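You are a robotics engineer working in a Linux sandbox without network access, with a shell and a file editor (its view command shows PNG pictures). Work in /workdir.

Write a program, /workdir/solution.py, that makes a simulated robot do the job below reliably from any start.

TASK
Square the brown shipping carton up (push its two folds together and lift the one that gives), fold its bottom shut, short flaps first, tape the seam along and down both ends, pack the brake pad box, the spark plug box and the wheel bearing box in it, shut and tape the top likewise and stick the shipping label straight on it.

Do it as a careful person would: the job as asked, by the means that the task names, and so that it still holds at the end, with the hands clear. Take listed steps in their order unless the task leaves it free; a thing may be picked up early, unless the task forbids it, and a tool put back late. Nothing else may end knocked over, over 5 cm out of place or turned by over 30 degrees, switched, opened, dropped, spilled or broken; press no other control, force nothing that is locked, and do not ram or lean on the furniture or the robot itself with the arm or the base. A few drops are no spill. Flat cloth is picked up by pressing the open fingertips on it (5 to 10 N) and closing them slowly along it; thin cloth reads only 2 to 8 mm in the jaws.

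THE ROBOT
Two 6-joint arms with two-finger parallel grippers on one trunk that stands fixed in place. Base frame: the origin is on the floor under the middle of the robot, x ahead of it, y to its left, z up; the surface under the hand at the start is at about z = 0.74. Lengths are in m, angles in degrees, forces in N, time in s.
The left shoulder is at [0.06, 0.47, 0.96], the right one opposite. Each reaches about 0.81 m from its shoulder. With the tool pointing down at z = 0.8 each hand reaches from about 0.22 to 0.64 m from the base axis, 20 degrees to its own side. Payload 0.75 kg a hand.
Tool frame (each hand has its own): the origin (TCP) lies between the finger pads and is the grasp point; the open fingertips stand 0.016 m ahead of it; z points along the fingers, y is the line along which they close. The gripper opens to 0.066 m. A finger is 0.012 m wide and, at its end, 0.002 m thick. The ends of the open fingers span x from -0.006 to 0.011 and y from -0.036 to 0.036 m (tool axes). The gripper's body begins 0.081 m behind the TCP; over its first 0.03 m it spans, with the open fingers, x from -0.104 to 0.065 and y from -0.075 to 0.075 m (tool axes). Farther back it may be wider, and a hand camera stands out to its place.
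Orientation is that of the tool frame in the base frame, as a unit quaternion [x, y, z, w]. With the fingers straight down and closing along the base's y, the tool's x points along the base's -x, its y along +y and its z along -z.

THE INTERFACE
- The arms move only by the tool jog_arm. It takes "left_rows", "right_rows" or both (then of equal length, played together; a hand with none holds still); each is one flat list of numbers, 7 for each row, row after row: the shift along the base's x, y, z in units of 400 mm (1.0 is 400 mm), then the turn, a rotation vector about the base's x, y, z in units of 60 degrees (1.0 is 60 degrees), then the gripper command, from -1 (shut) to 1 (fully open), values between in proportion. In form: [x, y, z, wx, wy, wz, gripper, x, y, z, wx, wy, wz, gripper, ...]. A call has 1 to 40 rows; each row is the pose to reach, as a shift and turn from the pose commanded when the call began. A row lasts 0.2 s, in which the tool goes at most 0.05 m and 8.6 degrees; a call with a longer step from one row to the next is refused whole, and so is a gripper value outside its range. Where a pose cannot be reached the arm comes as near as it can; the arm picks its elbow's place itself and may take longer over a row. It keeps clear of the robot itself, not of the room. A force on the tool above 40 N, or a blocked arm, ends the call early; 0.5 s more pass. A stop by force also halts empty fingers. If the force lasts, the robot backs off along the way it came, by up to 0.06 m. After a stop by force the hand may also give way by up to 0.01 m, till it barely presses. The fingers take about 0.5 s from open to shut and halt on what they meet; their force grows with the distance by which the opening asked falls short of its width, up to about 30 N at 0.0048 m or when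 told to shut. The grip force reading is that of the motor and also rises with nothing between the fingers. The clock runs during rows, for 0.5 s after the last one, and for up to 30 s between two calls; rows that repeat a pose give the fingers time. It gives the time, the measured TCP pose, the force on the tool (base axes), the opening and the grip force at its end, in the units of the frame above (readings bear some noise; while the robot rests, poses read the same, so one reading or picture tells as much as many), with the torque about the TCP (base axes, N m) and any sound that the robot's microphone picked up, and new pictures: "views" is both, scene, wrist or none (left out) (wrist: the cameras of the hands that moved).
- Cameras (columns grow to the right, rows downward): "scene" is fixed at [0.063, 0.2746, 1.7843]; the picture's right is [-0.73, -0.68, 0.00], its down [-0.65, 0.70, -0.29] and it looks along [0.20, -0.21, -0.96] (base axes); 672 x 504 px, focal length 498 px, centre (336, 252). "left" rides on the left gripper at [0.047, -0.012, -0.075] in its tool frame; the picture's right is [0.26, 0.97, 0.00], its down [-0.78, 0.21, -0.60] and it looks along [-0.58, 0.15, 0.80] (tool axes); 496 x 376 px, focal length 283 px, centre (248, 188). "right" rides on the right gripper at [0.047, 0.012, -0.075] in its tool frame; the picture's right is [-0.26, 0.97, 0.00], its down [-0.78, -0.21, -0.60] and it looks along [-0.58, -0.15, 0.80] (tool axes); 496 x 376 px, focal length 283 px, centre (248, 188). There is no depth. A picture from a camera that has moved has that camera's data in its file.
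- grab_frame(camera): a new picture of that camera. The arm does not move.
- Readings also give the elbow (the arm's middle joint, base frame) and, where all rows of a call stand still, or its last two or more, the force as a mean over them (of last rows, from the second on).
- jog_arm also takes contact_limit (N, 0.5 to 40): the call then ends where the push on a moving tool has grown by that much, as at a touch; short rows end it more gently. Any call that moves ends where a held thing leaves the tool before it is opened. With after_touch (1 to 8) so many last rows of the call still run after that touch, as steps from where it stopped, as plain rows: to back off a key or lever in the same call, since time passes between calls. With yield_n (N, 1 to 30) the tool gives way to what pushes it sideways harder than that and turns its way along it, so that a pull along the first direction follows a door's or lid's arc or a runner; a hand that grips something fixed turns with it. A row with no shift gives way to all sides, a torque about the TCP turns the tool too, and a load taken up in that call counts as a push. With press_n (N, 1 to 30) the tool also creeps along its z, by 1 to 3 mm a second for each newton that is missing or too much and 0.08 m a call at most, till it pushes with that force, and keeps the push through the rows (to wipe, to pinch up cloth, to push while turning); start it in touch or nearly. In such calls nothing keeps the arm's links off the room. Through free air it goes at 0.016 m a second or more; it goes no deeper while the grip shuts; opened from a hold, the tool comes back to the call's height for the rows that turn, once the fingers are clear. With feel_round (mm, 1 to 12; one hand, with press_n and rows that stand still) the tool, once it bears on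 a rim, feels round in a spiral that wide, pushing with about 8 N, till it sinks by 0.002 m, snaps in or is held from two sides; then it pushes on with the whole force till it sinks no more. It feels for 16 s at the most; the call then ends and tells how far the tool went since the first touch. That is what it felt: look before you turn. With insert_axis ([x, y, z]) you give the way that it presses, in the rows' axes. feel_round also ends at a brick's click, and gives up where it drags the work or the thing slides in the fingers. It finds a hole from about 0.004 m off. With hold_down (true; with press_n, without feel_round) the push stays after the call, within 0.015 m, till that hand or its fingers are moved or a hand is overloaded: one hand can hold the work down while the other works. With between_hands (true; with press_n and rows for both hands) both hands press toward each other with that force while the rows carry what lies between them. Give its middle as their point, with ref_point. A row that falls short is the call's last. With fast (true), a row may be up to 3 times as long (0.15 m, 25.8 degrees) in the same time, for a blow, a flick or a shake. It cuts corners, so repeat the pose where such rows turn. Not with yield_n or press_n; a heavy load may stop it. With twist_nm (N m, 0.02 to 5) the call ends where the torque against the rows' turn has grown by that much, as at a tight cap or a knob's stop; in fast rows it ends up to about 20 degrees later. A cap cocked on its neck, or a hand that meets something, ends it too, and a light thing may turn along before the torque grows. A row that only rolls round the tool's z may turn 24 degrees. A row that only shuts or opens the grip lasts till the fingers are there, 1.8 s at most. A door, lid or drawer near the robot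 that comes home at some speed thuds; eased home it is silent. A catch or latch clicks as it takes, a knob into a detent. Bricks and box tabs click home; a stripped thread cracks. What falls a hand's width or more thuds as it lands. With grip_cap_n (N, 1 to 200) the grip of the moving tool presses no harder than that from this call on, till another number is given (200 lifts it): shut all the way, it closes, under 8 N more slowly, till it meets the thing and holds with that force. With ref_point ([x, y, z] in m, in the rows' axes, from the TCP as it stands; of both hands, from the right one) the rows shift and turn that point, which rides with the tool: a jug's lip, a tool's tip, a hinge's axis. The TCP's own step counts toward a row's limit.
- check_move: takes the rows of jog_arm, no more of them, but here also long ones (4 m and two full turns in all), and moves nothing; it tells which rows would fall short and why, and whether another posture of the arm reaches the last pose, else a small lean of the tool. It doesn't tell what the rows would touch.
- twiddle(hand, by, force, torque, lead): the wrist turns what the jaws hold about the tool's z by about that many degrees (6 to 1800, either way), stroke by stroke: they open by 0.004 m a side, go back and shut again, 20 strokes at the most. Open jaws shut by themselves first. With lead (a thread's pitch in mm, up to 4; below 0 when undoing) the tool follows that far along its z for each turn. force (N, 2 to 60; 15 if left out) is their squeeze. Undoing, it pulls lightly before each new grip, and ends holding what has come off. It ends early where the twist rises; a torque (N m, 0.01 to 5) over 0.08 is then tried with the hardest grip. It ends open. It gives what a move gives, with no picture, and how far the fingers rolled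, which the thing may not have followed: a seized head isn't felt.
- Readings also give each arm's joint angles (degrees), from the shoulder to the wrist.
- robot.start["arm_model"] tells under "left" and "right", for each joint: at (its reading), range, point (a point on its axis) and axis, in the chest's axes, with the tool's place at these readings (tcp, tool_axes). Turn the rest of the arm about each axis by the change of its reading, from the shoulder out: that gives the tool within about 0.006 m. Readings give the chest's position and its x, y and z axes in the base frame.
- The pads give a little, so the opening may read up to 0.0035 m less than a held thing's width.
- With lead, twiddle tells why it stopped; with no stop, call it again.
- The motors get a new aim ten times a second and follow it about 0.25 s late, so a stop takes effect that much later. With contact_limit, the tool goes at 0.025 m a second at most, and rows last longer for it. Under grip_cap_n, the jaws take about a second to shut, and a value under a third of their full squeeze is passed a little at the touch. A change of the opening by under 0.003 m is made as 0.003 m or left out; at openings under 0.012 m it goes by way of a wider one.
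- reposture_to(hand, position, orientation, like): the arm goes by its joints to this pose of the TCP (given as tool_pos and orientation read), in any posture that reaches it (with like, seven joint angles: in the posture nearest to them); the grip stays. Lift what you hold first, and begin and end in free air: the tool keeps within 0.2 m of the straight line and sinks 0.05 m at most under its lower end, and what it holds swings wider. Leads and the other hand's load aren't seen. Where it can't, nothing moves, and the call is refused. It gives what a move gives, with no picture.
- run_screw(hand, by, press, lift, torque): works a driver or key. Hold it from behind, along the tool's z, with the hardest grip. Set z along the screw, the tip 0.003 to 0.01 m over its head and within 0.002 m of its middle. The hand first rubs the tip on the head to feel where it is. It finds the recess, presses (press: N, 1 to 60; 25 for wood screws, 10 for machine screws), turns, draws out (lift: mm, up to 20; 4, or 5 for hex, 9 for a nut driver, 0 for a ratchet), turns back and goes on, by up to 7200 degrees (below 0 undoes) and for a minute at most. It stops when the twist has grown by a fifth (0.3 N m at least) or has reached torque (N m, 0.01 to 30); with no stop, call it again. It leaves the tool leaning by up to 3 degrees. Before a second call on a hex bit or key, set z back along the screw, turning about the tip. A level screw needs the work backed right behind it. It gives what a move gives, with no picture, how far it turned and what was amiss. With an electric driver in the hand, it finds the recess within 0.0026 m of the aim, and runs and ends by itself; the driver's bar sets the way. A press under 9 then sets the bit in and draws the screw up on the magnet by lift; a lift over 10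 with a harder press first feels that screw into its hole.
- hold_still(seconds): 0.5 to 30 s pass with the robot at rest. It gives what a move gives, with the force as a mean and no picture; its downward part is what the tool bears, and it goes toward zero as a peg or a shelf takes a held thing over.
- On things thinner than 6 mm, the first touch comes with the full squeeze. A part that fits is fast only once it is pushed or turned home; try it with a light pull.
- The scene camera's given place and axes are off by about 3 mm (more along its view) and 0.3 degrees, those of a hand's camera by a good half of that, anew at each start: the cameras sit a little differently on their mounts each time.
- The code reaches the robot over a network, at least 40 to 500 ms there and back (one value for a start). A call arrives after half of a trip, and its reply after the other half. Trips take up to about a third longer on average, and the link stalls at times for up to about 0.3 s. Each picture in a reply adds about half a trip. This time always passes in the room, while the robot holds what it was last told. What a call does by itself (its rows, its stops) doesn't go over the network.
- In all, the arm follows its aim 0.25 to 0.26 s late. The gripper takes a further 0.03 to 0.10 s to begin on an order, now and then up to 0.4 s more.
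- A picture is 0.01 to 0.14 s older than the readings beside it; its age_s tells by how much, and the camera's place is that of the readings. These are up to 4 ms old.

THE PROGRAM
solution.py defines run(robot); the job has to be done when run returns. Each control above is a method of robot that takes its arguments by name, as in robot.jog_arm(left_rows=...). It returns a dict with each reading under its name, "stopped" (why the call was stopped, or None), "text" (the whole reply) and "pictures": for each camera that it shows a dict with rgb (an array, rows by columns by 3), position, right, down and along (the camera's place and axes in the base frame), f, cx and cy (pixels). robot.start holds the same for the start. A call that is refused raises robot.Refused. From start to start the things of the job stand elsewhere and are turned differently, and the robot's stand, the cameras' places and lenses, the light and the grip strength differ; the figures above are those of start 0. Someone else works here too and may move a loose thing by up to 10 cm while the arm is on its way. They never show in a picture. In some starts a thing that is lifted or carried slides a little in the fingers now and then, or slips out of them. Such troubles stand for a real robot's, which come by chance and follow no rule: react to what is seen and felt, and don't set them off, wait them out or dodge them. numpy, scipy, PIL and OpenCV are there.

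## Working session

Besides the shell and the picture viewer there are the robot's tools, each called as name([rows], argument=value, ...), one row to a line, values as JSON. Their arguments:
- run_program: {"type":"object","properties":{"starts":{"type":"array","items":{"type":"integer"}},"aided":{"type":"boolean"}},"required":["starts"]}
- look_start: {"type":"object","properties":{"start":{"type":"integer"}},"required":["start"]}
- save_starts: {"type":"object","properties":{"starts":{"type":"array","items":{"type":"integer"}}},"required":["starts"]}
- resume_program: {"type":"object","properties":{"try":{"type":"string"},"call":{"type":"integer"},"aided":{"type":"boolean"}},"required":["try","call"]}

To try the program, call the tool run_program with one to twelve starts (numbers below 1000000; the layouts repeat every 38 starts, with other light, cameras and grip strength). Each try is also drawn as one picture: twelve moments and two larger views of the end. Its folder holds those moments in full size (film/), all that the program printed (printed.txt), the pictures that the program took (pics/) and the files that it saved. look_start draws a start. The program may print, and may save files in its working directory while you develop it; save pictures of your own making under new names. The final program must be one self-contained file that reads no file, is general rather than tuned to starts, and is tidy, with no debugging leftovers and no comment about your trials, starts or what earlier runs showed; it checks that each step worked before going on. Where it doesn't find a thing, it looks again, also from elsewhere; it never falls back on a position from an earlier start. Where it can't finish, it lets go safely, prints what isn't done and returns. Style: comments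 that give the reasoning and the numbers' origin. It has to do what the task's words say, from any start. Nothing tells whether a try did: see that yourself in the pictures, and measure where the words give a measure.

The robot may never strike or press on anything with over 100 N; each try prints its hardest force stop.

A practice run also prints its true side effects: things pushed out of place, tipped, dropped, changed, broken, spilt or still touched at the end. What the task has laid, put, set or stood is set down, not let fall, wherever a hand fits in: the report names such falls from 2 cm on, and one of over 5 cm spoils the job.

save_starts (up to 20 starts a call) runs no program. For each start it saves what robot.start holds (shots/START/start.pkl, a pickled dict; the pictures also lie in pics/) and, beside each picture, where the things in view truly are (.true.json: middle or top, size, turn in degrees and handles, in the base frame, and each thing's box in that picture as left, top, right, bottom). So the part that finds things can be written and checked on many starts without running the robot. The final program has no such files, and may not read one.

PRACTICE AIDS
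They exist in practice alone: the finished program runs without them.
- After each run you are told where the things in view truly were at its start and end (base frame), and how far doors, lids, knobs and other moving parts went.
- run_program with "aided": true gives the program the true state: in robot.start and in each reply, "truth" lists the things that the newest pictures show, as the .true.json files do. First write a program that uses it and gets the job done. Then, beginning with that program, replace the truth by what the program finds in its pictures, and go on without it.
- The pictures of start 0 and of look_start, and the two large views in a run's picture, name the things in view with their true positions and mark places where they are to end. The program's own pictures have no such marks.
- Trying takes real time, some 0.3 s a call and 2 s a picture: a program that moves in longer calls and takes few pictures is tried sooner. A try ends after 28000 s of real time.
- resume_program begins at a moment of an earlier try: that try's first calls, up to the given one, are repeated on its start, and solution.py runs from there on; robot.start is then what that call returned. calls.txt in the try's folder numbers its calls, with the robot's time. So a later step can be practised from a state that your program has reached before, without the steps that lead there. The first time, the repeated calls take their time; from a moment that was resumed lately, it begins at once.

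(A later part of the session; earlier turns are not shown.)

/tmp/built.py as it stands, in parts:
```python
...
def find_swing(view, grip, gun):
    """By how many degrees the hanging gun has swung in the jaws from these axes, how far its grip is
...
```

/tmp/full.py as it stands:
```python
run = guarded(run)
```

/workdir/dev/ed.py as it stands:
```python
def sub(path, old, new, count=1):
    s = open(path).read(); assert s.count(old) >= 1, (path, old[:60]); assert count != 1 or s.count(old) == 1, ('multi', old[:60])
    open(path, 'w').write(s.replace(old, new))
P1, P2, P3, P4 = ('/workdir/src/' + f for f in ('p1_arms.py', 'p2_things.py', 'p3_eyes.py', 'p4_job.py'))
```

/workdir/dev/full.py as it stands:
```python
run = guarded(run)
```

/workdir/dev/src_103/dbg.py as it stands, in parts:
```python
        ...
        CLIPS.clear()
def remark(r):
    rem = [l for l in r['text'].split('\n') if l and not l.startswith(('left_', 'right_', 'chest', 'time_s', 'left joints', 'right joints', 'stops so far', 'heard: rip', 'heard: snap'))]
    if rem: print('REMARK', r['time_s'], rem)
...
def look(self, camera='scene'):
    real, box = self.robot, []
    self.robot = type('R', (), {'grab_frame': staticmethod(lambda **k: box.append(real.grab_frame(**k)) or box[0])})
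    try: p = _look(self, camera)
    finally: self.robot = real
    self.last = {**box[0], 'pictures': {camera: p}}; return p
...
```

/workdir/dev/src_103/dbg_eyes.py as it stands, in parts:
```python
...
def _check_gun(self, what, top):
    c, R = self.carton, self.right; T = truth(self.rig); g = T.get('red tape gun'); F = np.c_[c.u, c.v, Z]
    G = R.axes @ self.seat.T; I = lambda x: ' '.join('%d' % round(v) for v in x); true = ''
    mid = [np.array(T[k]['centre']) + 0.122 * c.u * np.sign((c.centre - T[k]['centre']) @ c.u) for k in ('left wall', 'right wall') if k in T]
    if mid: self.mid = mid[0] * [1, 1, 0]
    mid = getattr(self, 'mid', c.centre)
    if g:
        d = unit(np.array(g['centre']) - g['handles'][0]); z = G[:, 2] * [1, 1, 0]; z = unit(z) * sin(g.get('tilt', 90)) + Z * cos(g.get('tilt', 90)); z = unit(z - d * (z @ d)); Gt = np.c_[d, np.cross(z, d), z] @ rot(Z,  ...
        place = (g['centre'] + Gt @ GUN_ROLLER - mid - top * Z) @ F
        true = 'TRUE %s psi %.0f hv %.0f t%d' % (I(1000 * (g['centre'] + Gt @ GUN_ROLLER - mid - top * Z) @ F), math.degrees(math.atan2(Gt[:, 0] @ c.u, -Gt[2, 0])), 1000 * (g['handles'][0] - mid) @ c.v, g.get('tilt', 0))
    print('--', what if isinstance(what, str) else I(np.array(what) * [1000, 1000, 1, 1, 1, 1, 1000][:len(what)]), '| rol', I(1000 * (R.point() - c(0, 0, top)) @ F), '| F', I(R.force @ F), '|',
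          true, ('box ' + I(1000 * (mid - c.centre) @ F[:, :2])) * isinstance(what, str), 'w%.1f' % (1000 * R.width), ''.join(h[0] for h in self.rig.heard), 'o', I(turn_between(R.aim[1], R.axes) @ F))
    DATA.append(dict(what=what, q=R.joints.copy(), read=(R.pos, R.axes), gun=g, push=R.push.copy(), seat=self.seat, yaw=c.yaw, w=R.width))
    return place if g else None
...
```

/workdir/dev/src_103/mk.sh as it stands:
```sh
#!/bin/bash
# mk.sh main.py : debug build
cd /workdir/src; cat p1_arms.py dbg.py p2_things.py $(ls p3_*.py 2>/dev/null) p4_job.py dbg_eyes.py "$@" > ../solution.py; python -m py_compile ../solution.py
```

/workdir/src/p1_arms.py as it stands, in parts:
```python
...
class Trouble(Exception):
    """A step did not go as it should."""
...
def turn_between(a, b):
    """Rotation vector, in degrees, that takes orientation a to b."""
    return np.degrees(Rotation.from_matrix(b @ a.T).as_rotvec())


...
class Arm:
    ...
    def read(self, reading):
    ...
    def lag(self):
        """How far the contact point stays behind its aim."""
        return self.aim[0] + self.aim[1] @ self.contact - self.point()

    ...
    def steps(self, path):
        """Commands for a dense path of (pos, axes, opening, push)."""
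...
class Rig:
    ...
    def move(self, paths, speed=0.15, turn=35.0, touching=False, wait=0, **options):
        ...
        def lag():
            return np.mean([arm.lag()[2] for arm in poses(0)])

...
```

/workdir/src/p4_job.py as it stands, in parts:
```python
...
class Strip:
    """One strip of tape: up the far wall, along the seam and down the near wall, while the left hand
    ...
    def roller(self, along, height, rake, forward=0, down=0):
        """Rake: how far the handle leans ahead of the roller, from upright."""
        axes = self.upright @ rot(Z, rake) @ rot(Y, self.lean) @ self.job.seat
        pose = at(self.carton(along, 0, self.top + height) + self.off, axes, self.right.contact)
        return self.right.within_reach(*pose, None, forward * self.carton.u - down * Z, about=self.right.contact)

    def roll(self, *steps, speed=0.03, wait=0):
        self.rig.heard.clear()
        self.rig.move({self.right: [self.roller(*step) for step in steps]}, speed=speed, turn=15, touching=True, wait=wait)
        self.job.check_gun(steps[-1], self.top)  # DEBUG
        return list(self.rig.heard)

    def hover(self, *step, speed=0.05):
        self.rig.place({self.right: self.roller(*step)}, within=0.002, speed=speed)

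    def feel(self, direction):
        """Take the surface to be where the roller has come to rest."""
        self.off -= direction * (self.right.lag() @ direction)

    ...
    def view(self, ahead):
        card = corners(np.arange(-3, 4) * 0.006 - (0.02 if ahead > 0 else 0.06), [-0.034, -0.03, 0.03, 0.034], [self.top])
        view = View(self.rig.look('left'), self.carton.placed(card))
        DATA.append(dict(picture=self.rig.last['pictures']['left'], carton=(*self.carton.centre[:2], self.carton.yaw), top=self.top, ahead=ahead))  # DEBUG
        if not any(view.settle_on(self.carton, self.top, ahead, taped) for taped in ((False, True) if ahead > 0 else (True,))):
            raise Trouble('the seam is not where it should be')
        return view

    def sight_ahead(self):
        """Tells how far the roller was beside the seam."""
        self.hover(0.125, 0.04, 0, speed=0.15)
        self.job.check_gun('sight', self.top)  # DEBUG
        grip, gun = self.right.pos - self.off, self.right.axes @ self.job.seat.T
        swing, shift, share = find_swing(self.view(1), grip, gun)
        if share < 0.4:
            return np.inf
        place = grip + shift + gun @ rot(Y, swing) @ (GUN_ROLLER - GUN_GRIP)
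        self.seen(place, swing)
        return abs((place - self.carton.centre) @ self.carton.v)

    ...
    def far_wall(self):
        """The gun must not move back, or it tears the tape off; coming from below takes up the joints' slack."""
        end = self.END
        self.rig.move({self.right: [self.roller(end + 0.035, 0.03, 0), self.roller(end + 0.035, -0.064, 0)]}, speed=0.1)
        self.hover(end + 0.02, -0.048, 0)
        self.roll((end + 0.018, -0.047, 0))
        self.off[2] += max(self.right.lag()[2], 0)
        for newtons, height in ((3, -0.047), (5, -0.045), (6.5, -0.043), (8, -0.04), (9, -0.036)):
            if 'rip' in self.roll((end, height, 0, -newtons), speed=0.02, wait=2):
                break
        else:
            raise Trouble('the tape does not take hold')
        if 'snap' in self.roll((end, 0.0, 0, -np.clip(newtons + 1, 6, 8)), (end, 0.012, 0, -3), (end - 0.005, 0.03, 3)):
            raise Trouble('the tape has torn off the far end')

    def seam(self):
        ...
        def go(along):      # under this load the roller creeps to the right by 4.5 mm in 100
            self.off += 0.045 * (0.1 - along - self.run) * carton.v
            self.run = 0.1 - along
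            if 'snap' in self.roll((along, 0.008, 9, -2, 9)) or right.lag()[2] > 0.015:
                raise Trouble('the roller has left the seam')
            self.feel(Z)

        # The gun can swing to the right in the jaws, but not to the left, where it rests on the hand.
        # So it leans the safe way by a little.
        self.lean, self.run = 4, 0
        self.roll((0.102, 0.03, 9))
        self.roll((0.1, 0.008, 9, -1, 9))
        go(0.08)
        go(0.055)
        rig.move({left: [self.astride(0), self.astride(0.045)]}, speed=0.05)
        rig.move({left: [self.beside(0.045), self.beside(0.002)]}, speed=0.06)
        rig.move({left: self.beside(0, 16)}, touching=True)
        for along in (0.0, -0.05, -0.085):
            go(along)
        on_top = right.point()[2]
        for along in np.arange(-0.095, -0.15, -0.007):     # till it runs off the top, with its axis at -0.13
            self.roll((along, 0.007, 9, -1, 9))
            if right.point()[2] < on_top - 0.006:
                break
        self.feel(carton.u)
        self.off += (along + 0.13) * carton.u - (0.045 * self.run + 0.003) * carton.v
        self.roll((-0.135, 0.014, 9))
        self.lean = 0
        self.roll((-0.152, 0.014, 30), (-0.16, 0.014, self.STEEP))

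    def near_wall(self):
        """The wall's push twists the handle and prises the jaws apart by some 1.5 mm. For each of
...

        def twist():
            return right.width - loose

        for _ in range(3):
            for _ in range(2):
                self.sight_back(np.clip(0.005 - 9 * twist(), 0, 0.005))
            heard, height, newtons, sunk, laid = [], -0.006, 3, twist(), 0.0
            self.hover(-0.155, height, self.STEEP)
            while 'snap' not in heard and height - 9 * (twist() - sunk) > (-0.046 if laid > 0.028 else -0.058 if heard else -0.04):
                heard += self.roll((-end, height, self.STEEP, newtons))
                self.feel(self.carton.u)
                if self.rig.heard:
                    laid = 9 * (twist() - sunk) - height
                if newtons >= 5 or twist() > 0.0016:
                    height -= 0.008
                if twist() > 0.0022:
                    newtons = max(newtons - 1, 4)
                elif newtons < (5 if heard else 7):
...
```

View /tmp/m.png

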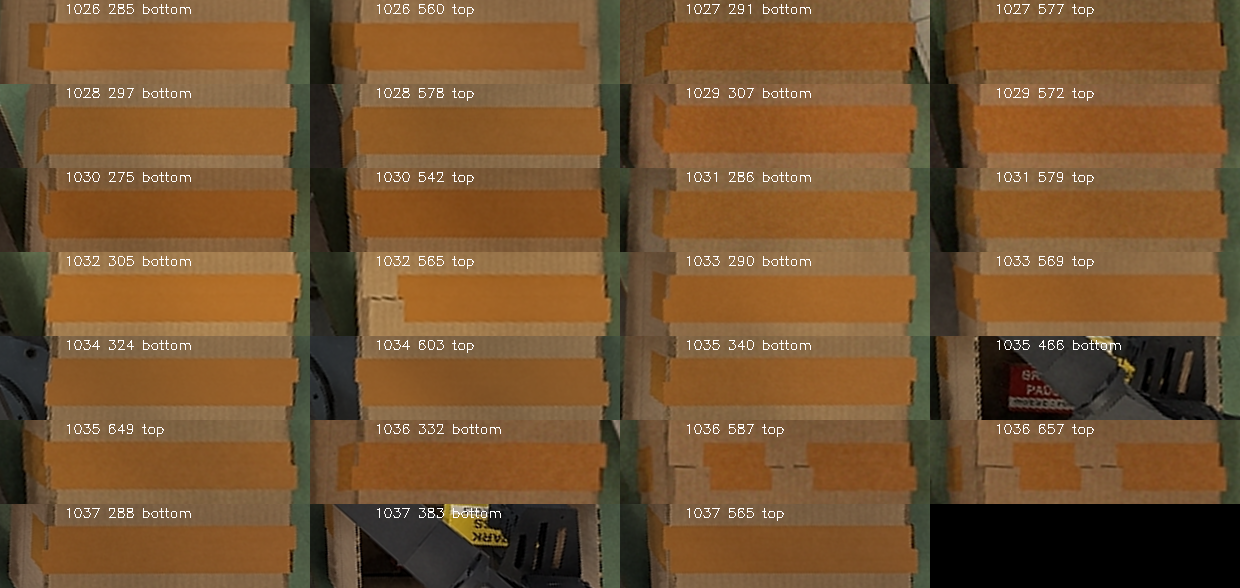

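```bash
cd /workdir && grep -h -E "^strip" runs/10[356]_start*/printed.txt | sort | uniq -c | sort -rn | head -12; grep -E "^-- .*\| rol.* w[0-9.]+ r*sr* o " runs/10[356]_start*/printed.txt | grep -v -E "^[^ ]* -1[36]6 -[0-9]+ (54|46|38|30)" | cut -c1-200; echo; awk '/===== tape the top/,/laid/' runs/106_start10/printed.txt | cut -c1-130 | head -48
```

```text
    130 strip 1.0
     26 strip 0.0
      8 strip 0.44
      3 strip 0.42
      3 strip 0.316
      2 strip 0.46
      2 strip 0.448
      2 strip 0.428
      2 strip 0.38
      2 strip 0.332
      2 strip 0.004
      1 strip 0.992
runs/103_start5/printed.txt:-- sight | rol 124 1 40 | F 7 9 -3 | TRUE 113 16 37 psi -2 hv -11 t97 box -10 -4 w21.8 s o 0 0 0
runs/103_start5/printed.txt:-- sight | rol 125 4 40 | F -5 -9 -8 | TRUE 116 -2 37 psi -1 hv -1 t90 box -10 -4 w21.8 s o 0 0 0
runs/105_start12/printed.txt:-- 131 30 3 | rol 129 2 22 | F 7 9 -3 | TRUE 129 1 20 psi 3 hv 2 t90  w21.8 srr o 0 0 0
runs/105_start16/printed.txt:-- -136 -38 63 5 | rol -122 -3 -40 | F -7 2 -1 | TRUE -136 7 -59 psi 56 hv -2 t92  w23.4 sr o 0 0 0
runs/105_start17/printed.txt:-- -136 -38 63 5 | rol -125 -3 -37 | F -7 0 -1 | TRUE -135 9 -55 psi 57 hv -3 t91  w23.2 sr o 0 0 0
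runs/105_start18/printed.txt:-- -136 -46 63 5 | rol -127 -7 -43 | F -7 -1 -1 | TRUE -135 6 -54 psi 60 hv -3 t91  w22.0 sr o -1 0 0
runs/105_start19/printed.txt:-- -136 -46 63 5 | rol -118 -8 -45 | F -6 0 0 | TRUE -134 1 -58 psi 58 hv -17 t93  w22.5 sr o 0 0 0
runs/105_start21/printed.txt:-- -136 -38 63 5 | rol -117 -8 -35 | F -7 1 -1 | TRUE -136 6 -55 psi 55 hv -9 t93  w23.5 sr o 0 0 0
runs/105_start23/printed.txt:-- -136 -46 63 5 | rol -129 -10 -38 | F -5 0 -2 | TRUE -135 6 -54 psi 59 hv -13 t92  w22.4 sr o 0 0 0
runs/105_start26/printed.txt:-- -116 7 9 -1 9 | rol -123 5 3 | F 1 -1 -3 | TRUE -131 12 -1 psi 8 hv -11 t96  w21.8 s o -2 1 0
runs/106_start1/printed.txt:-- -136 -38 63 5 | rol -119 -8 -38 | F -7 0 -2 | TRUE -134 7 -56 psi 56 hv -8 t92  w23.7 sr o 0 0 0
runs/106_start10/printed.txt:-- -136 -46 63 5 | rol -125 -7 -49 | F -5 -1 -1 | TRUE -135 7 -55 psi 60 hv -6 t92  w22.0 sr o -1 0 0
runs/106_start30/printed.txt:-- -136 -46 63 5 | rol -124 -7 -47 | F -6 -2 -1 | TRUE -135 0 -56 psi 60 hv -10 t91  w22.1 sr o -1 0 0
runs/106_start32/printed.txt:-- -136 -46 63 5 | rol -125 -4 -46 | F -7 -2 1 | TRUE -136 3 -59 psi 59 hv -5 t90  w22.4 sr o 0 0 0
runs/106_start34/printed.txt:-- -136 -46 63 5 | rol -125 0 -39 | F -7 0 -1 | TRUE -134 11 -53 psi 59 hv -8 t94  w22.2 sr o 0 0 0
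runs/106_start35/printed.txt:-- -166 -46 35 | rol -156 -10 -44 | F 2 -3 -6 | TRUE -168 7 -50 psi 34 hv -13 t94  w22.0 s o -1 -1 0
runs/106_start36/printed.txt:-- -136 -46 63 5 | rol -140 1 -42 | F -6 0 -1 | TRUE -135 8 -54 psi 61 hv 1 t90  w22.1 sr o 0 0 0
runs/106_start37/printed.txt:-- -136 -46 63 5 | rol -122 -9 -48 | F -7 -1 -1 | TRUE -135 5 -58 psi 59 hv -8 t92  w22.2 sr o 0 0 0

===== tape the top 1019.0
SEE carton (0.3506,-0.0101,-18.3) 0.98  corner 91.4 true None {}
SEE gun (0.4111,-0.3792,10.0) 0.99 err -8 1 2 
close -1 4 0 -0.3 0.90
bared 0
-- sight | rol 124 0 40 | F 1 0 -8 | TRUE 119 -14 42 psi -0 hv 1 t86 box 15 0 w21.7  o 0 0 0
seam [1. 1. 0.] [ 0.1 -0.  -0.5] [0.17 0.48] 0.3
swing -5 -1 -2 0.81
-- sight | rol 126 -1 42 | F 6 8 -3 | TRUE 120 0 42 psi 0 hv -6 t91 box 15 0 w21.7  o 0 0 0
seam [1. 1. 0.] [ 0.1 -0.  -0.5] [0.17 0.48] 0.3
swing -1 -2 -1 0.74
-- 154 -47 0 | rol 157 -4 -45 | F 7 8 -5 | TRUE 153 0 -44 psi 1 hv -8 t92  w21.7  o 0 0 0
-- 136 -47 0 -3 | rol 142 -4 -45 | F 8 7 -6 | TRUE 140 1 -45 psi 2 hv -8 t92  w21.7  o 0 -1 0
-- 136 -45 0 -5 | rol 137 -3 -44 | F 4 -1 -8 | TRUE 140 0 -45 psi 3 hv -7 t92  w22.0 r o 0 0 0
-- 131 30 3 | rol 133 -5 31 | F 5 6 -4 | TRUE 131 2 30 psi 4 hv -10 t93  w21.7 rr o 0 0 0
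-- 102 30 9 | rol 106 -3 34 | F 5 9 -4 | TRUE 102 6 34 psi 10 hv -24 t97  w21.7  o 0 0 0
-- 100 8 9 -1 9 | rol 101 -2 11 | F 3 2 8 | TRUE 96 1 11 psi 9 hv -23 t96  w22.0 r o 1 0 0
-- 80 8 9 -2 9 | rol 79 -3 10 | F 5 5 5 | TRUE 74 -1 11 psi 9 hv -22 t96  w21.7 r o 0 0 0
-- 55 8 9 -2 9 | rol 54 -2 10 | F 5 5 4 | TRUE 49 2 11 psi 9 hv -20 t96  w21.7 r o 0 0 0
CLIP 6 l [-40   9  45] [4 6 2]
-- 0 8 9 -2 9 | rol -2 -1 10 | F 4 5 3 | TRUE -7 5 11 psi 9 hv -20 t96  w21.7 rr o 0 0 0
-- -50 8 9 -2 9 | rol -53 1 10 | F 3 5 4 | TRUE -58 7 10 psi 9 hv -17 t96  w21.7 rr o 0 0 0
-- -85 8 9 -2 9 | rol -89 5 9 | F 2 3 4 | TRUE -96 8 11 psi 8 hv -15 t96  w21.7 r o 0 0 0
-- -95 7 9 -1 9 | rol -93 4 10 | F 1 6 4 | TRUE -98 11 11 psi 10 hv -16 t96  w21.7  o 0 0 0
-- -102 7 9 -1 9 | rol -99 3 10 | F 1 5 4 | TRUE -104 9 11 psi 10 hv -17 t96  w21.7  o 0 -1 0
-- -109 7 9 -1 9 | rol -112 2 8 | F -1 4 4 | TRUE -117 7 10 psi 9 hv -16 t96  w21.7  o 0 0 0
-- -116 7 9 -1 9 | rol -117 2 7 | F 0 3 -1 | TRUE -127 3 4 psi 9 hv -17 t95  w21.7  o 0 0 0
-- -123 7 9 -1 9 | rol -125 -4 1 | F 1 -1 -1 | TRUE -130 1 2 psi 9 hv -18 t95  w21.7  o -1 0 0
-- -135 14 9 | rol -126 -6 20 | F 0 8 -4 | TRUE -132 -1 21 psi 9 hv -26 t96  w21.7  o 0 0 0
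-- -160 14 63 | rol -153 -7 22 | F 5 -6 -2 | TRUE -157 0 25 psi 63 hv -9 t92  w21.7  o 0 0 0
-- back | rol -152 -6 16 | F 4 -5 -2 | TRUE -157 -3 17 psi 63 hv -8 t91 box 15 1 w21.7  o 0 0 0
seam [-6.  0. -2.] [ 1.2  1.2 -0.2] [0.1  0.09 0.02] 1.6
roller [-158.   -3.   18.] 0.84
-- back | rol -154 -6 12 | F -4 7 -6 | TRUE -158 9 15 psi 63 hv -9 t93 box 15 0 w21.7  o 0 0 0
seam [-5.  0. -2.] [ 1.   1.1 -0.3] [0.11 0.09 0.02] 1.3
roller [-159.    6.   14.] 0.84
-- -136 -6 63 3 | rol -130 -8 -12 | F -8 5 -7 | TRUE -136 6 -12 psi 62 hv -6 t91  w21.7  o -1 0 0
-- -136 -6 63 4 | rol -129 -7 -11 | F -9 5 -7 | TRUE -135 6 -11 psi 62 hv -6 t91  w22.0 r o -1 0 0
-- -136 -6 63 5 | rol -127 -7 -11 | F -10 6 -6 | TRUE -135 6 -13 psi 61 hv -6 t91  w22.0  o -1 0 0
-- -136 -14 63 5 | rol -126 -6 -16 | F -6 0 -2 | TRUE -135 8 -20 psi 60 hv -6 t92  w22.0  o 0 0 0
-- -136 -22 63 5 | rol -126 -6 -24 | F -6 0 -1 | TRUE -135 9 -28 psi 60 hv -7 t92  w22.0 r o 0 0 0
-- -136 -30 63 5 | rol -126 -7 -32 | F -6 1 -1 | TRUE -135 6 -37 psi 60 hv -6 t92  w22.0  o 0 0 0
-- -136 -38 63 5 | rol -126 -7 -40 | F -6 0 0 | TRUE -135 6 -45 psi 60 hv -6 t92  w22.0 r o 0 0 0
-- -136 -46 63 5 | rol -125 -7 -49 | F -5 -1 -1 | TRUE -135 7 -55 psi 60 hv -6 t92  w22.0 sr o -1 0 0
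-- -166 -46 35 | rol -154 -6 -51 | F -4 6 -7 | TRUE -167 9 -53 psi 32 hv -7 t93  w22.0  o 0 -1 0
laid 0.040699999999999986
```

```bash
cd /workdir; grep -B9 -A16 -E "^-- -116 7 9.* s o" runs/105_start26/printed.txt | cut -c1-125; grep -B6 -A3 -E "^-- 131 30 3.* srr o" runs/105_start12/printed.txt | cut -c1-125; grep -E "^strip|=====.*tape" runs/105_start26/printed.txt runs/105_start12/printed.txt | cut -d: -f2 | tr '\n' ' '
```

```text
-- 80 8 9 -2 9 | rol 73 3 15 | F 3 4 5 | TRUE 64 10 11 psi 8 hv -21 t98  w21.8 r o 0 0 0
-- 55 8 9 -2 9 | rol 47 2 15 | F 3 5 4 | TRUE 39 10 11 psi 8 hv -21 t98  w21.8 r o 0 1 0
CLIP 5 l [-45  10  52] [-6  8 13]
-- 0 8 9 -2 9 | rol -6 5 14 | F 3 3 6 | TRUE -15 14 11 psi 8 hv -18 t98  w21.8 rr o 0 0 0
-- -50 8 9 -2 9 | rol -57 9 15 | F 3 6 5 | TRUE -68 18 12 psi 7 hv -15 t98  w21.8  o 0 1 0
-- -85 8 9 -2 9 | rol -92 9 14 | F 1 -3 3 | TRUE -102 16 11 psi 8 hv -12 t97  w21.8  o 0 1 0
-- -95 7 9 -1 9 | rol -94 11 15 | F 1 1 8 | TRUE -105 17 11 psi 8 hv -12 t97  w21.8  o 0 0 0
-- -102 7 9 -1 9 | rol -102 11 14 | F 1 -1 6 | TRUE -112 17 11 psi 8 hv -11 t97  w21.8  o 0 0 0
-- -109 7 9 -1 9 | rol -116 10 11 | F -1 -4 -1 | TRUE -129 15 3 psi 8 hv -10 t96  w21.8  o 0 1 0
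-- -116 7 9 -1 9 | rol -123 5 3 | F 1 -1 -3 | TRUE -131 12 -1 psi 8 hv -11 t96  w21.8 s o -2 1 0
-- -135 14 9 | rol -128 -4 23 | F 0 8 -3 | TRUE -140 3 21 psi 7 hv -27 t97  w21.8  o 0 0 0
-- -160 14 63 | rol -154 -3 26 | F 3 -3 -3 | TRUE -160 7 25 psi 62 hv -11 t93  w21.8  o 0 1 0
-- back | rol -152 -4 21 | F 3 -6 -4 | TRUE -157 3 18 psi 62 hv -9 t92 box 4 -2 w21.8  o 0 0 0
seam [ -8. -19.   1.] [-1.6  0.9 -0.5] [0.17 0.04] 2.9
roller [-160.   -6.  -10.] 0.58
Trying to tape the top: the roller is not to be seen.
-- trouble   l lag [0 0 0] F [-2 -2 -2] at [0.221 0.582 1.047] q [ 35 -31 118   0  93  -1]  r lag [0 0 0] F [-1  1 -6] at [0.
  t 1229.0 ang 87.7 [0.322, -0.101, 0.792] yaw 160.0 tilt 90 {'back top': 90, 'front bot': 90, 'front top': 90, 'left top': 9
SEE carton (0.3525,-0.0202,-20.4) 0.99  corner 91.9 true None {}
SEE gun (0.4399,-0.2978,2.3) 1.00  
close -1 3 0.7 0.72
bared 0
-- sight | rol 125 0 42 | F -2 -2 -6 | TRUE 116 7 40 psi -0 hv -3 t92 box 4 -4 w21.8  o 0 0 0
seam [ 0.  2. -0.] [ 0.3  0.7 -0.1] [0.16 0.2 ] 0.4
swing 0 3 -10 0.66
-- sight | rol 123 -10 45 | F 5 6 -4 | TRUE 113 -4 42 psi -1 hv -13 t92 box 4 -4 w21.8  o 0 0 0
swing -6 -4 -1 0.45
-- sight | rol 125 -1 40 | F 7 10 -3 | TRUE 123 1 40 psi -0 hv -2 t91 box 1 0 w21.8  o 0 0 0
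seam [1. 2. 1.] [-0.1 -1.  -0.5] [0.14 0.46] 0.7
swing 2 -3 5 0.69
-- 136 -47 0 -3 | rol 138 2 -54 | F 10 8 -5 | TRUE 138 -2 -55 psi 0 hv 2 t89  w21.8  o 0 0 -1
-- 136 -45 0 -5 | rol 133 2 -53 | F 6 1 -8 | TRUE 139 -1 -55 psi 2 hv 4 t89  w22.3 r o -1 0 0
-- 131 30 3 | rol 129 2 22 | F 7 9 -3 | TRUE 129 1 20 psi 3 hv 2 t90  w21.8 srr o 0 0 0
-- 102 30 9 | rol 101 3 24 | F 5 9 -5 | TRUE 101 1 22 psi 9 hv -14 t94  w21.8  o -1 0 0
-- 100 8 9 -1 9 | rol 98 8 11 | F 3 3 13 | TRUE 96 -1 10 psi 9 hv -13 t93  w21.9 r o 1 0 0
-- 80 8 9 -2 9 | rol 78 5 11 | F 4 4 9 | TRUE 76 -5 10 psi 9 hv -13 t92  w21.8 r o 0 0 0
===== tape the bottom 485.7 strip 1.0 strip 1.0 strip 1.0 strip 0.0 ===== tape the top 1064.8 strip 1.0 ===== tape the bottom 408.9 strip 1.0 strip 1.0 strip 0.24 strip 1.0 strip 0.0 ===== tape the top 1043.6 strip 1.0 
```

```bash
cd /workdir && cat > dev/vstat.py <<'E'
import re, glob, sys, numpy as np
rows = []
for f in sorted(sum((glob.glob(f'/workdir/runs/{r}_start*/printed.txt') for r in sys.argv[1:]), [])):
    cur = None; stage = ''
    for l in open(f):
        if l.startswith('====='): stage = l.split()[3][0] if 'tape' in l else ''
        m = re.match(r'-- (.*?) \| rol (\S+) (\S+) (\S+) \| F (\S+) (\S+) (\S+) \| TRUE (\S+) (\S+) (\S+) psi (\S+) hv (\S+) t(\d+)', l)
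        if not m: continue
        k = m.group(1); vals = list(map(float, m.groups()[1:]))
        if k == 'sight': cur = {'n': f.split('/')[-2].replace('_start', ':') + stage}
        if cur is None: continue
        cur[k] = vals
        if k.startswith('-85'): rows.append(cur)
keys = ['sight', '102 30 9', '100 8 9 -1 9', '55 8 9 -2 9', '0 8 9 -2 9', '-50 8 9 -2 9', '-85 8 9 -2 9']
A = np.array([[r[k] for k in keys] for r in rows])
if __name__ == '__main__':
    print(len(A)); np.set_printoptions(precision=1, suppress=True, linewidth=200)
    for name, j in (('true v', 7), ('read v', 1), ('hv', 10), ('t', 11), ('true u', 6)): print(name, A[..., j].mean(0), A[..., j].std(0))
    D = A[..., 7] - A[..., 1]; D = D - D[:, :1]; print('true-read', D.mean(0), D.std(0))
    for r, a in sorted(zip(rows, A), key=lambda x: x[1][-1, 7]):
        if abs(a[-1, 7]) > 8: print(r['n'], 'v', a[:, 7], 'read', a[:, 1] - a[0, 1], 'hv', a[[0, 1, 2, -1], 10], 't', a[[0, 1, 2, -1], 11], 'psi', a[[1, 2, -1], 9])
E
python dev/vstat.py 105 106
```

```text
49
true v [-1.9  1.8 -0.8 -0.7  0.6  2.3  3.6] [3.4 3.2 3.7 5.1 5.7 6.1 6.1]
read v [-5.7 -2.7 -0.8  0.3  2.9  4.8  6.4] [5.9 4.5 5.1 4.6 4.8 4.9 5.2]
hv [ -9.4 -18.2 -17.2 -13.7 -11.   -9.1  -7.1] [7.1 4.2 4.2 4.7 5.2 5.3 5.5]
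t [91.8 95.  94.  93.1 93.  93.  92.8] [1.8 1.4 1.6 2.  2.1 2.1 1.9]
true u [118.9  97.2  92.1  43.2 -13.  -62.9 -97.9] [3.9 4.9 5.  4.8 4.5 4.6 4.9]
true-read [ 0.   0.7 -3.8 -4.9 -6.1 -6.3 -6.7] [0.  7.7 8.7 9.7 9.8 9.9 9.9]
106:1b v [  0.   0.  -5. -13. -14. -13. -12.] read [ 0. 11. 15. 13. 15. 17. 17.] hv [-11. -12. -13.  -7.] t [93. 93. 92. 89.] psi [8. 9. 9.]
106:29t v [  2.   0.  -5.  -9.  -8.  -8. -11.] read [ 0. 11. 15. 14. 15. 16. 16.] hv [-21. -22. -18. -15.] t [96. 95. 93. 91.] psi [9. 8. 8.]
106:30b v [-2.  2.  0.  4.  4.  6.  9.] read [ 0. -1. -1.  3.  5.  5.  7.] hv [ -2. -20. -20.  -9.] t [90. 96. 95. 94.] psi [10.  9.  8.]
106:34t v [ 1.  7.  7.  4.  8.  7. 10.] read [ 0. -2.  2.  0.  3.  4.  5.] hv [ -3. -21. -20. -12.] t [91. 97. 96. 95.] psi [8. 7. 6.]
106:31b v [ 0.  3.  5.  6.  8.  9. 11.] read [ 0.  5.  6.  9. 10. 12. 13.] hv [ -8. -16. -19.  -8.] t [92. 95. 95. 94.] psi [8. 8. 8.]
105:12b v [ 3.  7.  7.  9. 10. 14. 12.] read [ 0.  4.  5.  7. 12. 14. 16.] hv [ -1. -15. -16.  -3.] t [91. 95. 95. 94.] psi [9. 9. 8.]
105:26t v [-4.  9.  6.  8. 11. 13. 12.] read [ 0.  3. 10. 11. 15. 17. 19.] hv [-13. -26. -22.  -9.] t [92. 98. 97. 95.] psi [9. 9. 7.]
105:28b v [-1.  3.  5.  7.  9. 12. 13.] read [ 0.  0.  3.  5. 10. 12. 16.] hv [ -9. -24. -23. -13.] t [92. 97. 97. 97.] psi [8. 8. 8.]
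105:26b v [-5.  1. -1.  4.  6. 10. 14.] read [ 0. -4.  0.  4.  6.  9. 13.] hv [-10. -16. -17.   4.] t [91. 94. 94. 92.] psi [9. 9. 9.]
105:26t v [-1. 10.  9. 10. 14. 18. 16.] read [ 0.  0.  1.  4.  7. 11. 11.] hv [ -6. -25. -25. -12.] t [91. 99. 98. 97.] psi [8. 8. 8.]
```

```bash
cd /workdir && cat > /tmp/v.py <<'E'
import sys; sys.argv=['','105','106']; sys.path.insert(0,'dev')
from vstat import *
np.set_printoptions(precision=1, suppress=True, linewidth=200)
R=A[:,1:,1]-A[:,1:2,1]; D=(A[...,7]-A[...,1])[:,1:]; D=D-D[:,:1]
print('read',R.mean(0),R.std(0)); print('hid',D.mean(0),D.std(0))
v=A[:,-1,7]
for name,x in (('v102',A[:,1,7]),('t102',A[:,1,11]),('t sight',A[:,0,11]),('read',R[:,-1]),('hid',D[:,-1]),('v55',A[:,3,7]),('v100',A[:,2,7]),('Fv',A[:,2:,4].mean(1)),('Fz',A[:,2:,5].mean(1)),('readv102',A[:,1,1])):
    p=np.polyfit(x,v,1); print(name, np.round(np.corrcoef(x,v)[0,1],2), np.round(p,2).tolist(), np.std(v-np.polyval(p,x)).round(1), ' vs hid', np.round(np.corrcoef(x,D[:,-1])[0,1],2))
print(sorted((int(d[-1]),r['n']) for r,d in zip(rows,D)))
E
python /tmp/v.py; python dev/at.py 107 1036:$(grep grab runs/107_start1036/calls.txt | awk '{print $2}' | tail -14 | head -9 | tr '\n' ',' | sed 's/,$//' | cut -d, -f2,3,8,9)
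```

```text
read [0.  1.9 3.  5.6 7.5 9.1] [0.  2.  1.6 2.2 2.7 3.1]
hid [ 0.  -4.5 -5.6 -6.8 -7.  -7.4] [0.  2.9 3.6 4.  4.2 4.3]
v102 0.52 [0.98, 1.79] 5.2  vs hid 0.03
t102 0.58 [2.48, -232.19] 4.9  vs hid 0.29
t sight -0.2 [-0.68, 66.3] 5.9  vs hid -0.09
read 0.45 [0.88, -4.45] 5.4  vs hid -0.05
hid 0.7 [0.99, 10.87] 4.3  vs hid 1.0
v55 0.88 [1.04, 4.34] 2.8  vs hid 0.56
v100 0.72 [1.17, 4.46] 4.2  vs hid 0.28
Fv -0.48 [-2.1, 10.92] 5.3  vs hid -0.44
Fz -0.02 [-0.1, 4.15] 6.1  vs hid -0.3
readv102 -0.06 [-0.09, 3.34] 6.1  vs hid -0.2
[(-18, '106:1b'), (-16, '106:29t'), (-15, '106:1t'), (-14, '105:12t'), (-14, '105:16b'), (-13, '105:17t'), (-13, '105:26t'), (-13, '106:29b'), (-12, '105:16t'), (-11, '106:32b'), (-10, '105:23b'), (-10, '105:23t'), (-10, '105:27t'), (-10, '106:32t'), (-9, '105:18b'), (-9, '105:25t'), (-9, '106:33t'), (-9, '106:36t'), (-8, '105:18t'), (-8, '105:19b'), (-8, '105:21b'), (-8, '105:21t'), (-8, '105:27b'), (-8, '106:36b'), (-7, '105:12b'), (-7, '106:37b'), (-7, '106:37t'), (-6, '105:22t'), (-6, '105:28b'), (-6, '106:10t'), (-5, '105:17b'), (-5, '105:19t'), (-5, '105:22b'), (-5, '105:26t'), (-5, '106:31t'), (-5, '106:35t'), (-4, '105:26b'), (-4, '106:10b'), (-4, '106:30t'), (-4, '106:34t'), (-4, '106:35b'), (-3, '105:25b'), (-2, '105:28t'), (-1, '106:20b'), (-1, '106:20b'), (-1, '106:30b'), (-1, '106:33b'), (-1, '106:34b'), (0, '106:31b')]
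```

View /tmp/m.png

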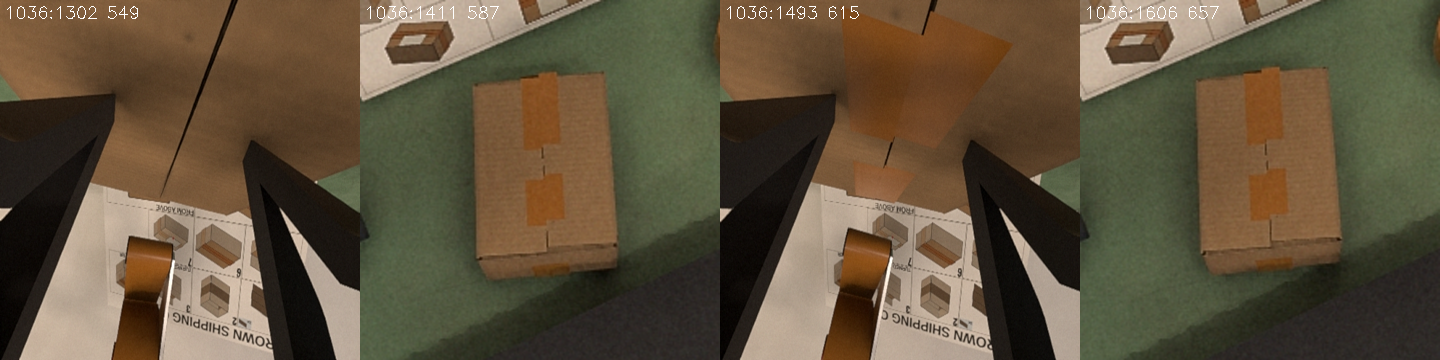

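```bash
cd /workdir && cat > dev/far.py <<'E'
import re, glob, sys, numpy as np, collections
out = []
for f in sorted(sum((glob.glob(f'/workdir/runs/{r}_start*/printed.txt') for r in sys.argv[1:]), [])):
    prev = None
    for l in open(f):
        if l.startswith('====='): stage = l.split()[3][0] if 'tape' in l else ''
        m = re.match(r'-- (.*?) \| rol (\S+) (\S+) (\S+) \| F (\S+) (\S+) (\S+) \| TRUE (\S+) (\S+) (\S+) psi (\S+) hv (\S+) t(\d+).* w(\S+) (\w*) o', l)
        if not m: continue
        if m.group(1).startswith('131 30') and prev: out.append((f.split('/')[-2].replace('_start', ':') + stage, prev.group(1).split()[3], int(prev.group(9)), int(prev.group(10)), int(m.group(9)), int(m.group(10)), m.group(15)))
        prev = m
print(collections.Counter(o[1] for o in out), collections.Counter(o[-1] for o in out))
A = np.array([o[2:6] for o in out]); print('v, z at start; v, z after', A.mean(0).round(1), A.std(0).round(1), A.min(0), A.max(0))
print([o for o in out if o[-1] not in ('rr',)])
E
python dev/far.py 105 106; grep -E " (99[0-9]|10[0-9][0-9]|11[0-4][0-9])\.[0-9] s" runs/107_start1026/calls.txt | awk '{printf "%s:%s%s ", $1, $2, substr($4,1,1)}' | fold -w 240
```

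```text
Counter({'-5': 27, '-3': 18, '-6': 4}) Counter({'rr': 31, 'r': 17, 'srr': 1})
v, z at start; v, z after [ -0.3 -47.3   0.9  28.1] [3.1 2.6 3.7 3. ] [-10 -56  -9  20] [  5 -42   9  35]
[('105:12t', '-5', -1, -55, 1, 20, 'srr'), ('105:16b', '-6', 3, -42, -1, 26, 'r'), ('105:17t', '-5', 0, -44, 1, 31, 'r'), ('105:18b', '-5', -5, -50, -3, 27, 'r'), ('105:19b', '-3', -5, -51, -4, 25, 'r'), ('105:21t', '-5', 2, -48, 0, 27, 'r'), ('105:22b', '-3', -3, -47, -2, 25, 'r'), ('105:22t', '-3', 1, -47, -1, 28, 'r'), ('105:23t', '-5', -1, -45, -1, 27, 'r'), ('105:25b', '-3', -2, -46, 0, 28, 'r'), ('105:25t', '-5', 1, -47, -1, 27, 'r'), ('105:26t', '-3', 0, -47, 9, 29, 'r'), ('105:26t', '-3', -4, -51, 9, 23, 'r'), ('105:27t', '-5', 5, -47, 9, 30, 'r'), ('105:28b', '-3', -3, -50, 4, 24, 'r'), ('106:32b', '-5', 1, -50, 3, 23, 'r'), ('106:32t', '-5', 2, -48, 2, 29, 'r'), ('106:34t', '-3', -2, -48, 5, 27, 'r')]
426:990.5j 427:1005.1h 428:1008.4j 429:1009.4j 430:1016.8j 431:1016.9g 432:1017.4g 433:1026.7j 434:1029.9j 435:1032.0j 436:1032.1g 437:1033.1j 438:1035.5j 439:1036.4j 440:1037.3j 441:1038.9j 442:1040.9j 443:1044.6j 444:1053.6j 445:1062.4j 4
46:1067.8j 447:1076.0j 448:1076.1g 449:1077.7j 450:1078.5j 451:1079.3j 452:1082.7j 453:1084.1j 454:1085.0j 455:1085.1g 456:1086.4j 457:1087.3j 458:1087.4g 459:1089.9j 460:1091.2j 461:1092.0j 462:1092.8j 463:1093.8j 464:1094.7j 465:1096.7j 4
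66:1098.0j 467:1101.6j 468:1104.1j 469:1105.5j 470:1107.1j 471:1108.7j 472:1111.8j 473:1114.9j 474:1116.7j 475:1119.3j 476:1121.7j 477:1123.5j 478:1124.5j 479:1125.5j 480:1126.6j 481:1127.6j 482:1128.6j 483:1130.0j 484:1137.6j 485:1140.4j 4
86:1148.4j 
```

```bash
cd /workdir && cat > /tmp/e.py <<'E'
exec(open('/workdir/dev/ed.py').read())
sub(P4, """    def roll(self, *steps, speed=0.03, wait=0):
        self.rig.heard.clear()
        self.rig.move({self.right: [self.roller(*step) for step in steps]}, speed=speed, turn=15, touching=True, wait=wait)
        self.job.check_gun(steps[-1], self.top)  # DEBUG
        return list(self.rig.heard)
""", """    def roll(self, *steps, speed=0.03, wait=0):
        \"\"\"Gives what was heard on the way.\"\"\"
        before = len(self.rig.heard)
        self.rig.move({self.right: [self.roller(*step) for step in steps]}, speed=speed, turn=15, touching=True, wait=wait)
        self.true = self.job.check_gun(steps[-1], self.top)  # DEBUG
        return self.rig.heard[before:]

    def check_whole(self):
        if 'snap' in self.rig.heard:
            raise Trouble('the tape has torn')
""")
sub(P4, """        self.off[2] += max(self.right.lag()[2], 0)
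""", """        self.off[2] += max(self.right.lag()[2], 0)
        self.rig.heard.clear()
""")
sub(P4, """        if 'snap' in self.roll((end, 0.0, 0, -np.clip(newtons + 1, 6, 8)), (end, 0.012, 0, -3), (end - 0.005, 0.03, 3)):
            raise Trouble('the tape has torn off the far end')
""", """        self.roll((end, 0.0, 0, -np.clip(newtons + 1, 6, 8)), (end, 0.012, 0, -3), (end - 0.005, 0.03, 3))
        self.check_whole()
""")
sub(P4, """            if 'snap' in self.roll((along, 0.008, 9, -2, 9)) or right.lag()[2] > 0.015:
                raise Trouble('the roller has left the seam')
            self.feel(Z)
""", """            self.roll((along, 0.008, 9, -2, 9))
            if along > 0.05: self.collect(along)  # DEBUG
            self.check_whole()
            if right.lag()[2] > 0.015:
                raise Trouble('the roller has left the seam')
            self.feel(Z)
""")
sub(P4, """        self.roll((0.1, 0.008, 9, -1, 9))
""", """        self.roll((0.1, 0.008, 9, -1, 9))
        self.collect(0.1)  # DEBUG
""")
sub(P4, """        self.roll((-0.152, 0.014, 30), (-0.16, 0.014, self.STEEP))
""", """        self.roll((-0.152, 0.014, 30), (-0.16, 0.014, self.STEEP))
        self.check_whole()
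""")
sub(P4, """            self.hover(-0.155, height, self.STEEP)
""", """            self.hover(-0.155, height, self.STEEP)
            self.check_whole()
""")
sub(P4, """        swing, shift, share = find_swing(self.view(1), grip, gun)
""", """        self.ahead = self.view(1)
        swing, shift, share = find_swing(self.ahead, grip, gun)
""")
sub('/workdir/src/dbg_eyes.py', "''.join(h[0] for h in self.rig.heard), 'o', I(turn_between(R.aim[1], R.axes) @ F))", "''.join(HEARD), 'o', I(turn_between(R.aim[1], R.axes) @ F)); HEARD.clear()")
sub('/workdir/src/dbg.py', "def remark(r):\n", "HEARD = []\ndef remark(r):\n    HEARD.extend(w[0] for w in re.findall(r'\\w+', ' '.join(re.findall(r'heard: (.*)', r['text']))))\n")
open('/workdir/src/dbg_eyes.py','a').write('''def _collect(self, along):
    DATA.append(dict(loaded=along, picture=self.rig.look('left'), carton=(*self.carton.centre[:2], self.carton.yaw), top=self.top, true=self.true, camera=(self.ahead.eye, self.ahead.axes),
                     grip=self.right.pos - self.off, gun=self.right.axes @ self.job.seat.T))
Strip.collect = _collect
''')
E
python /tmp/e.py && src/mk.sh /workdir/dev/full.py
```

```text
(no output)
```

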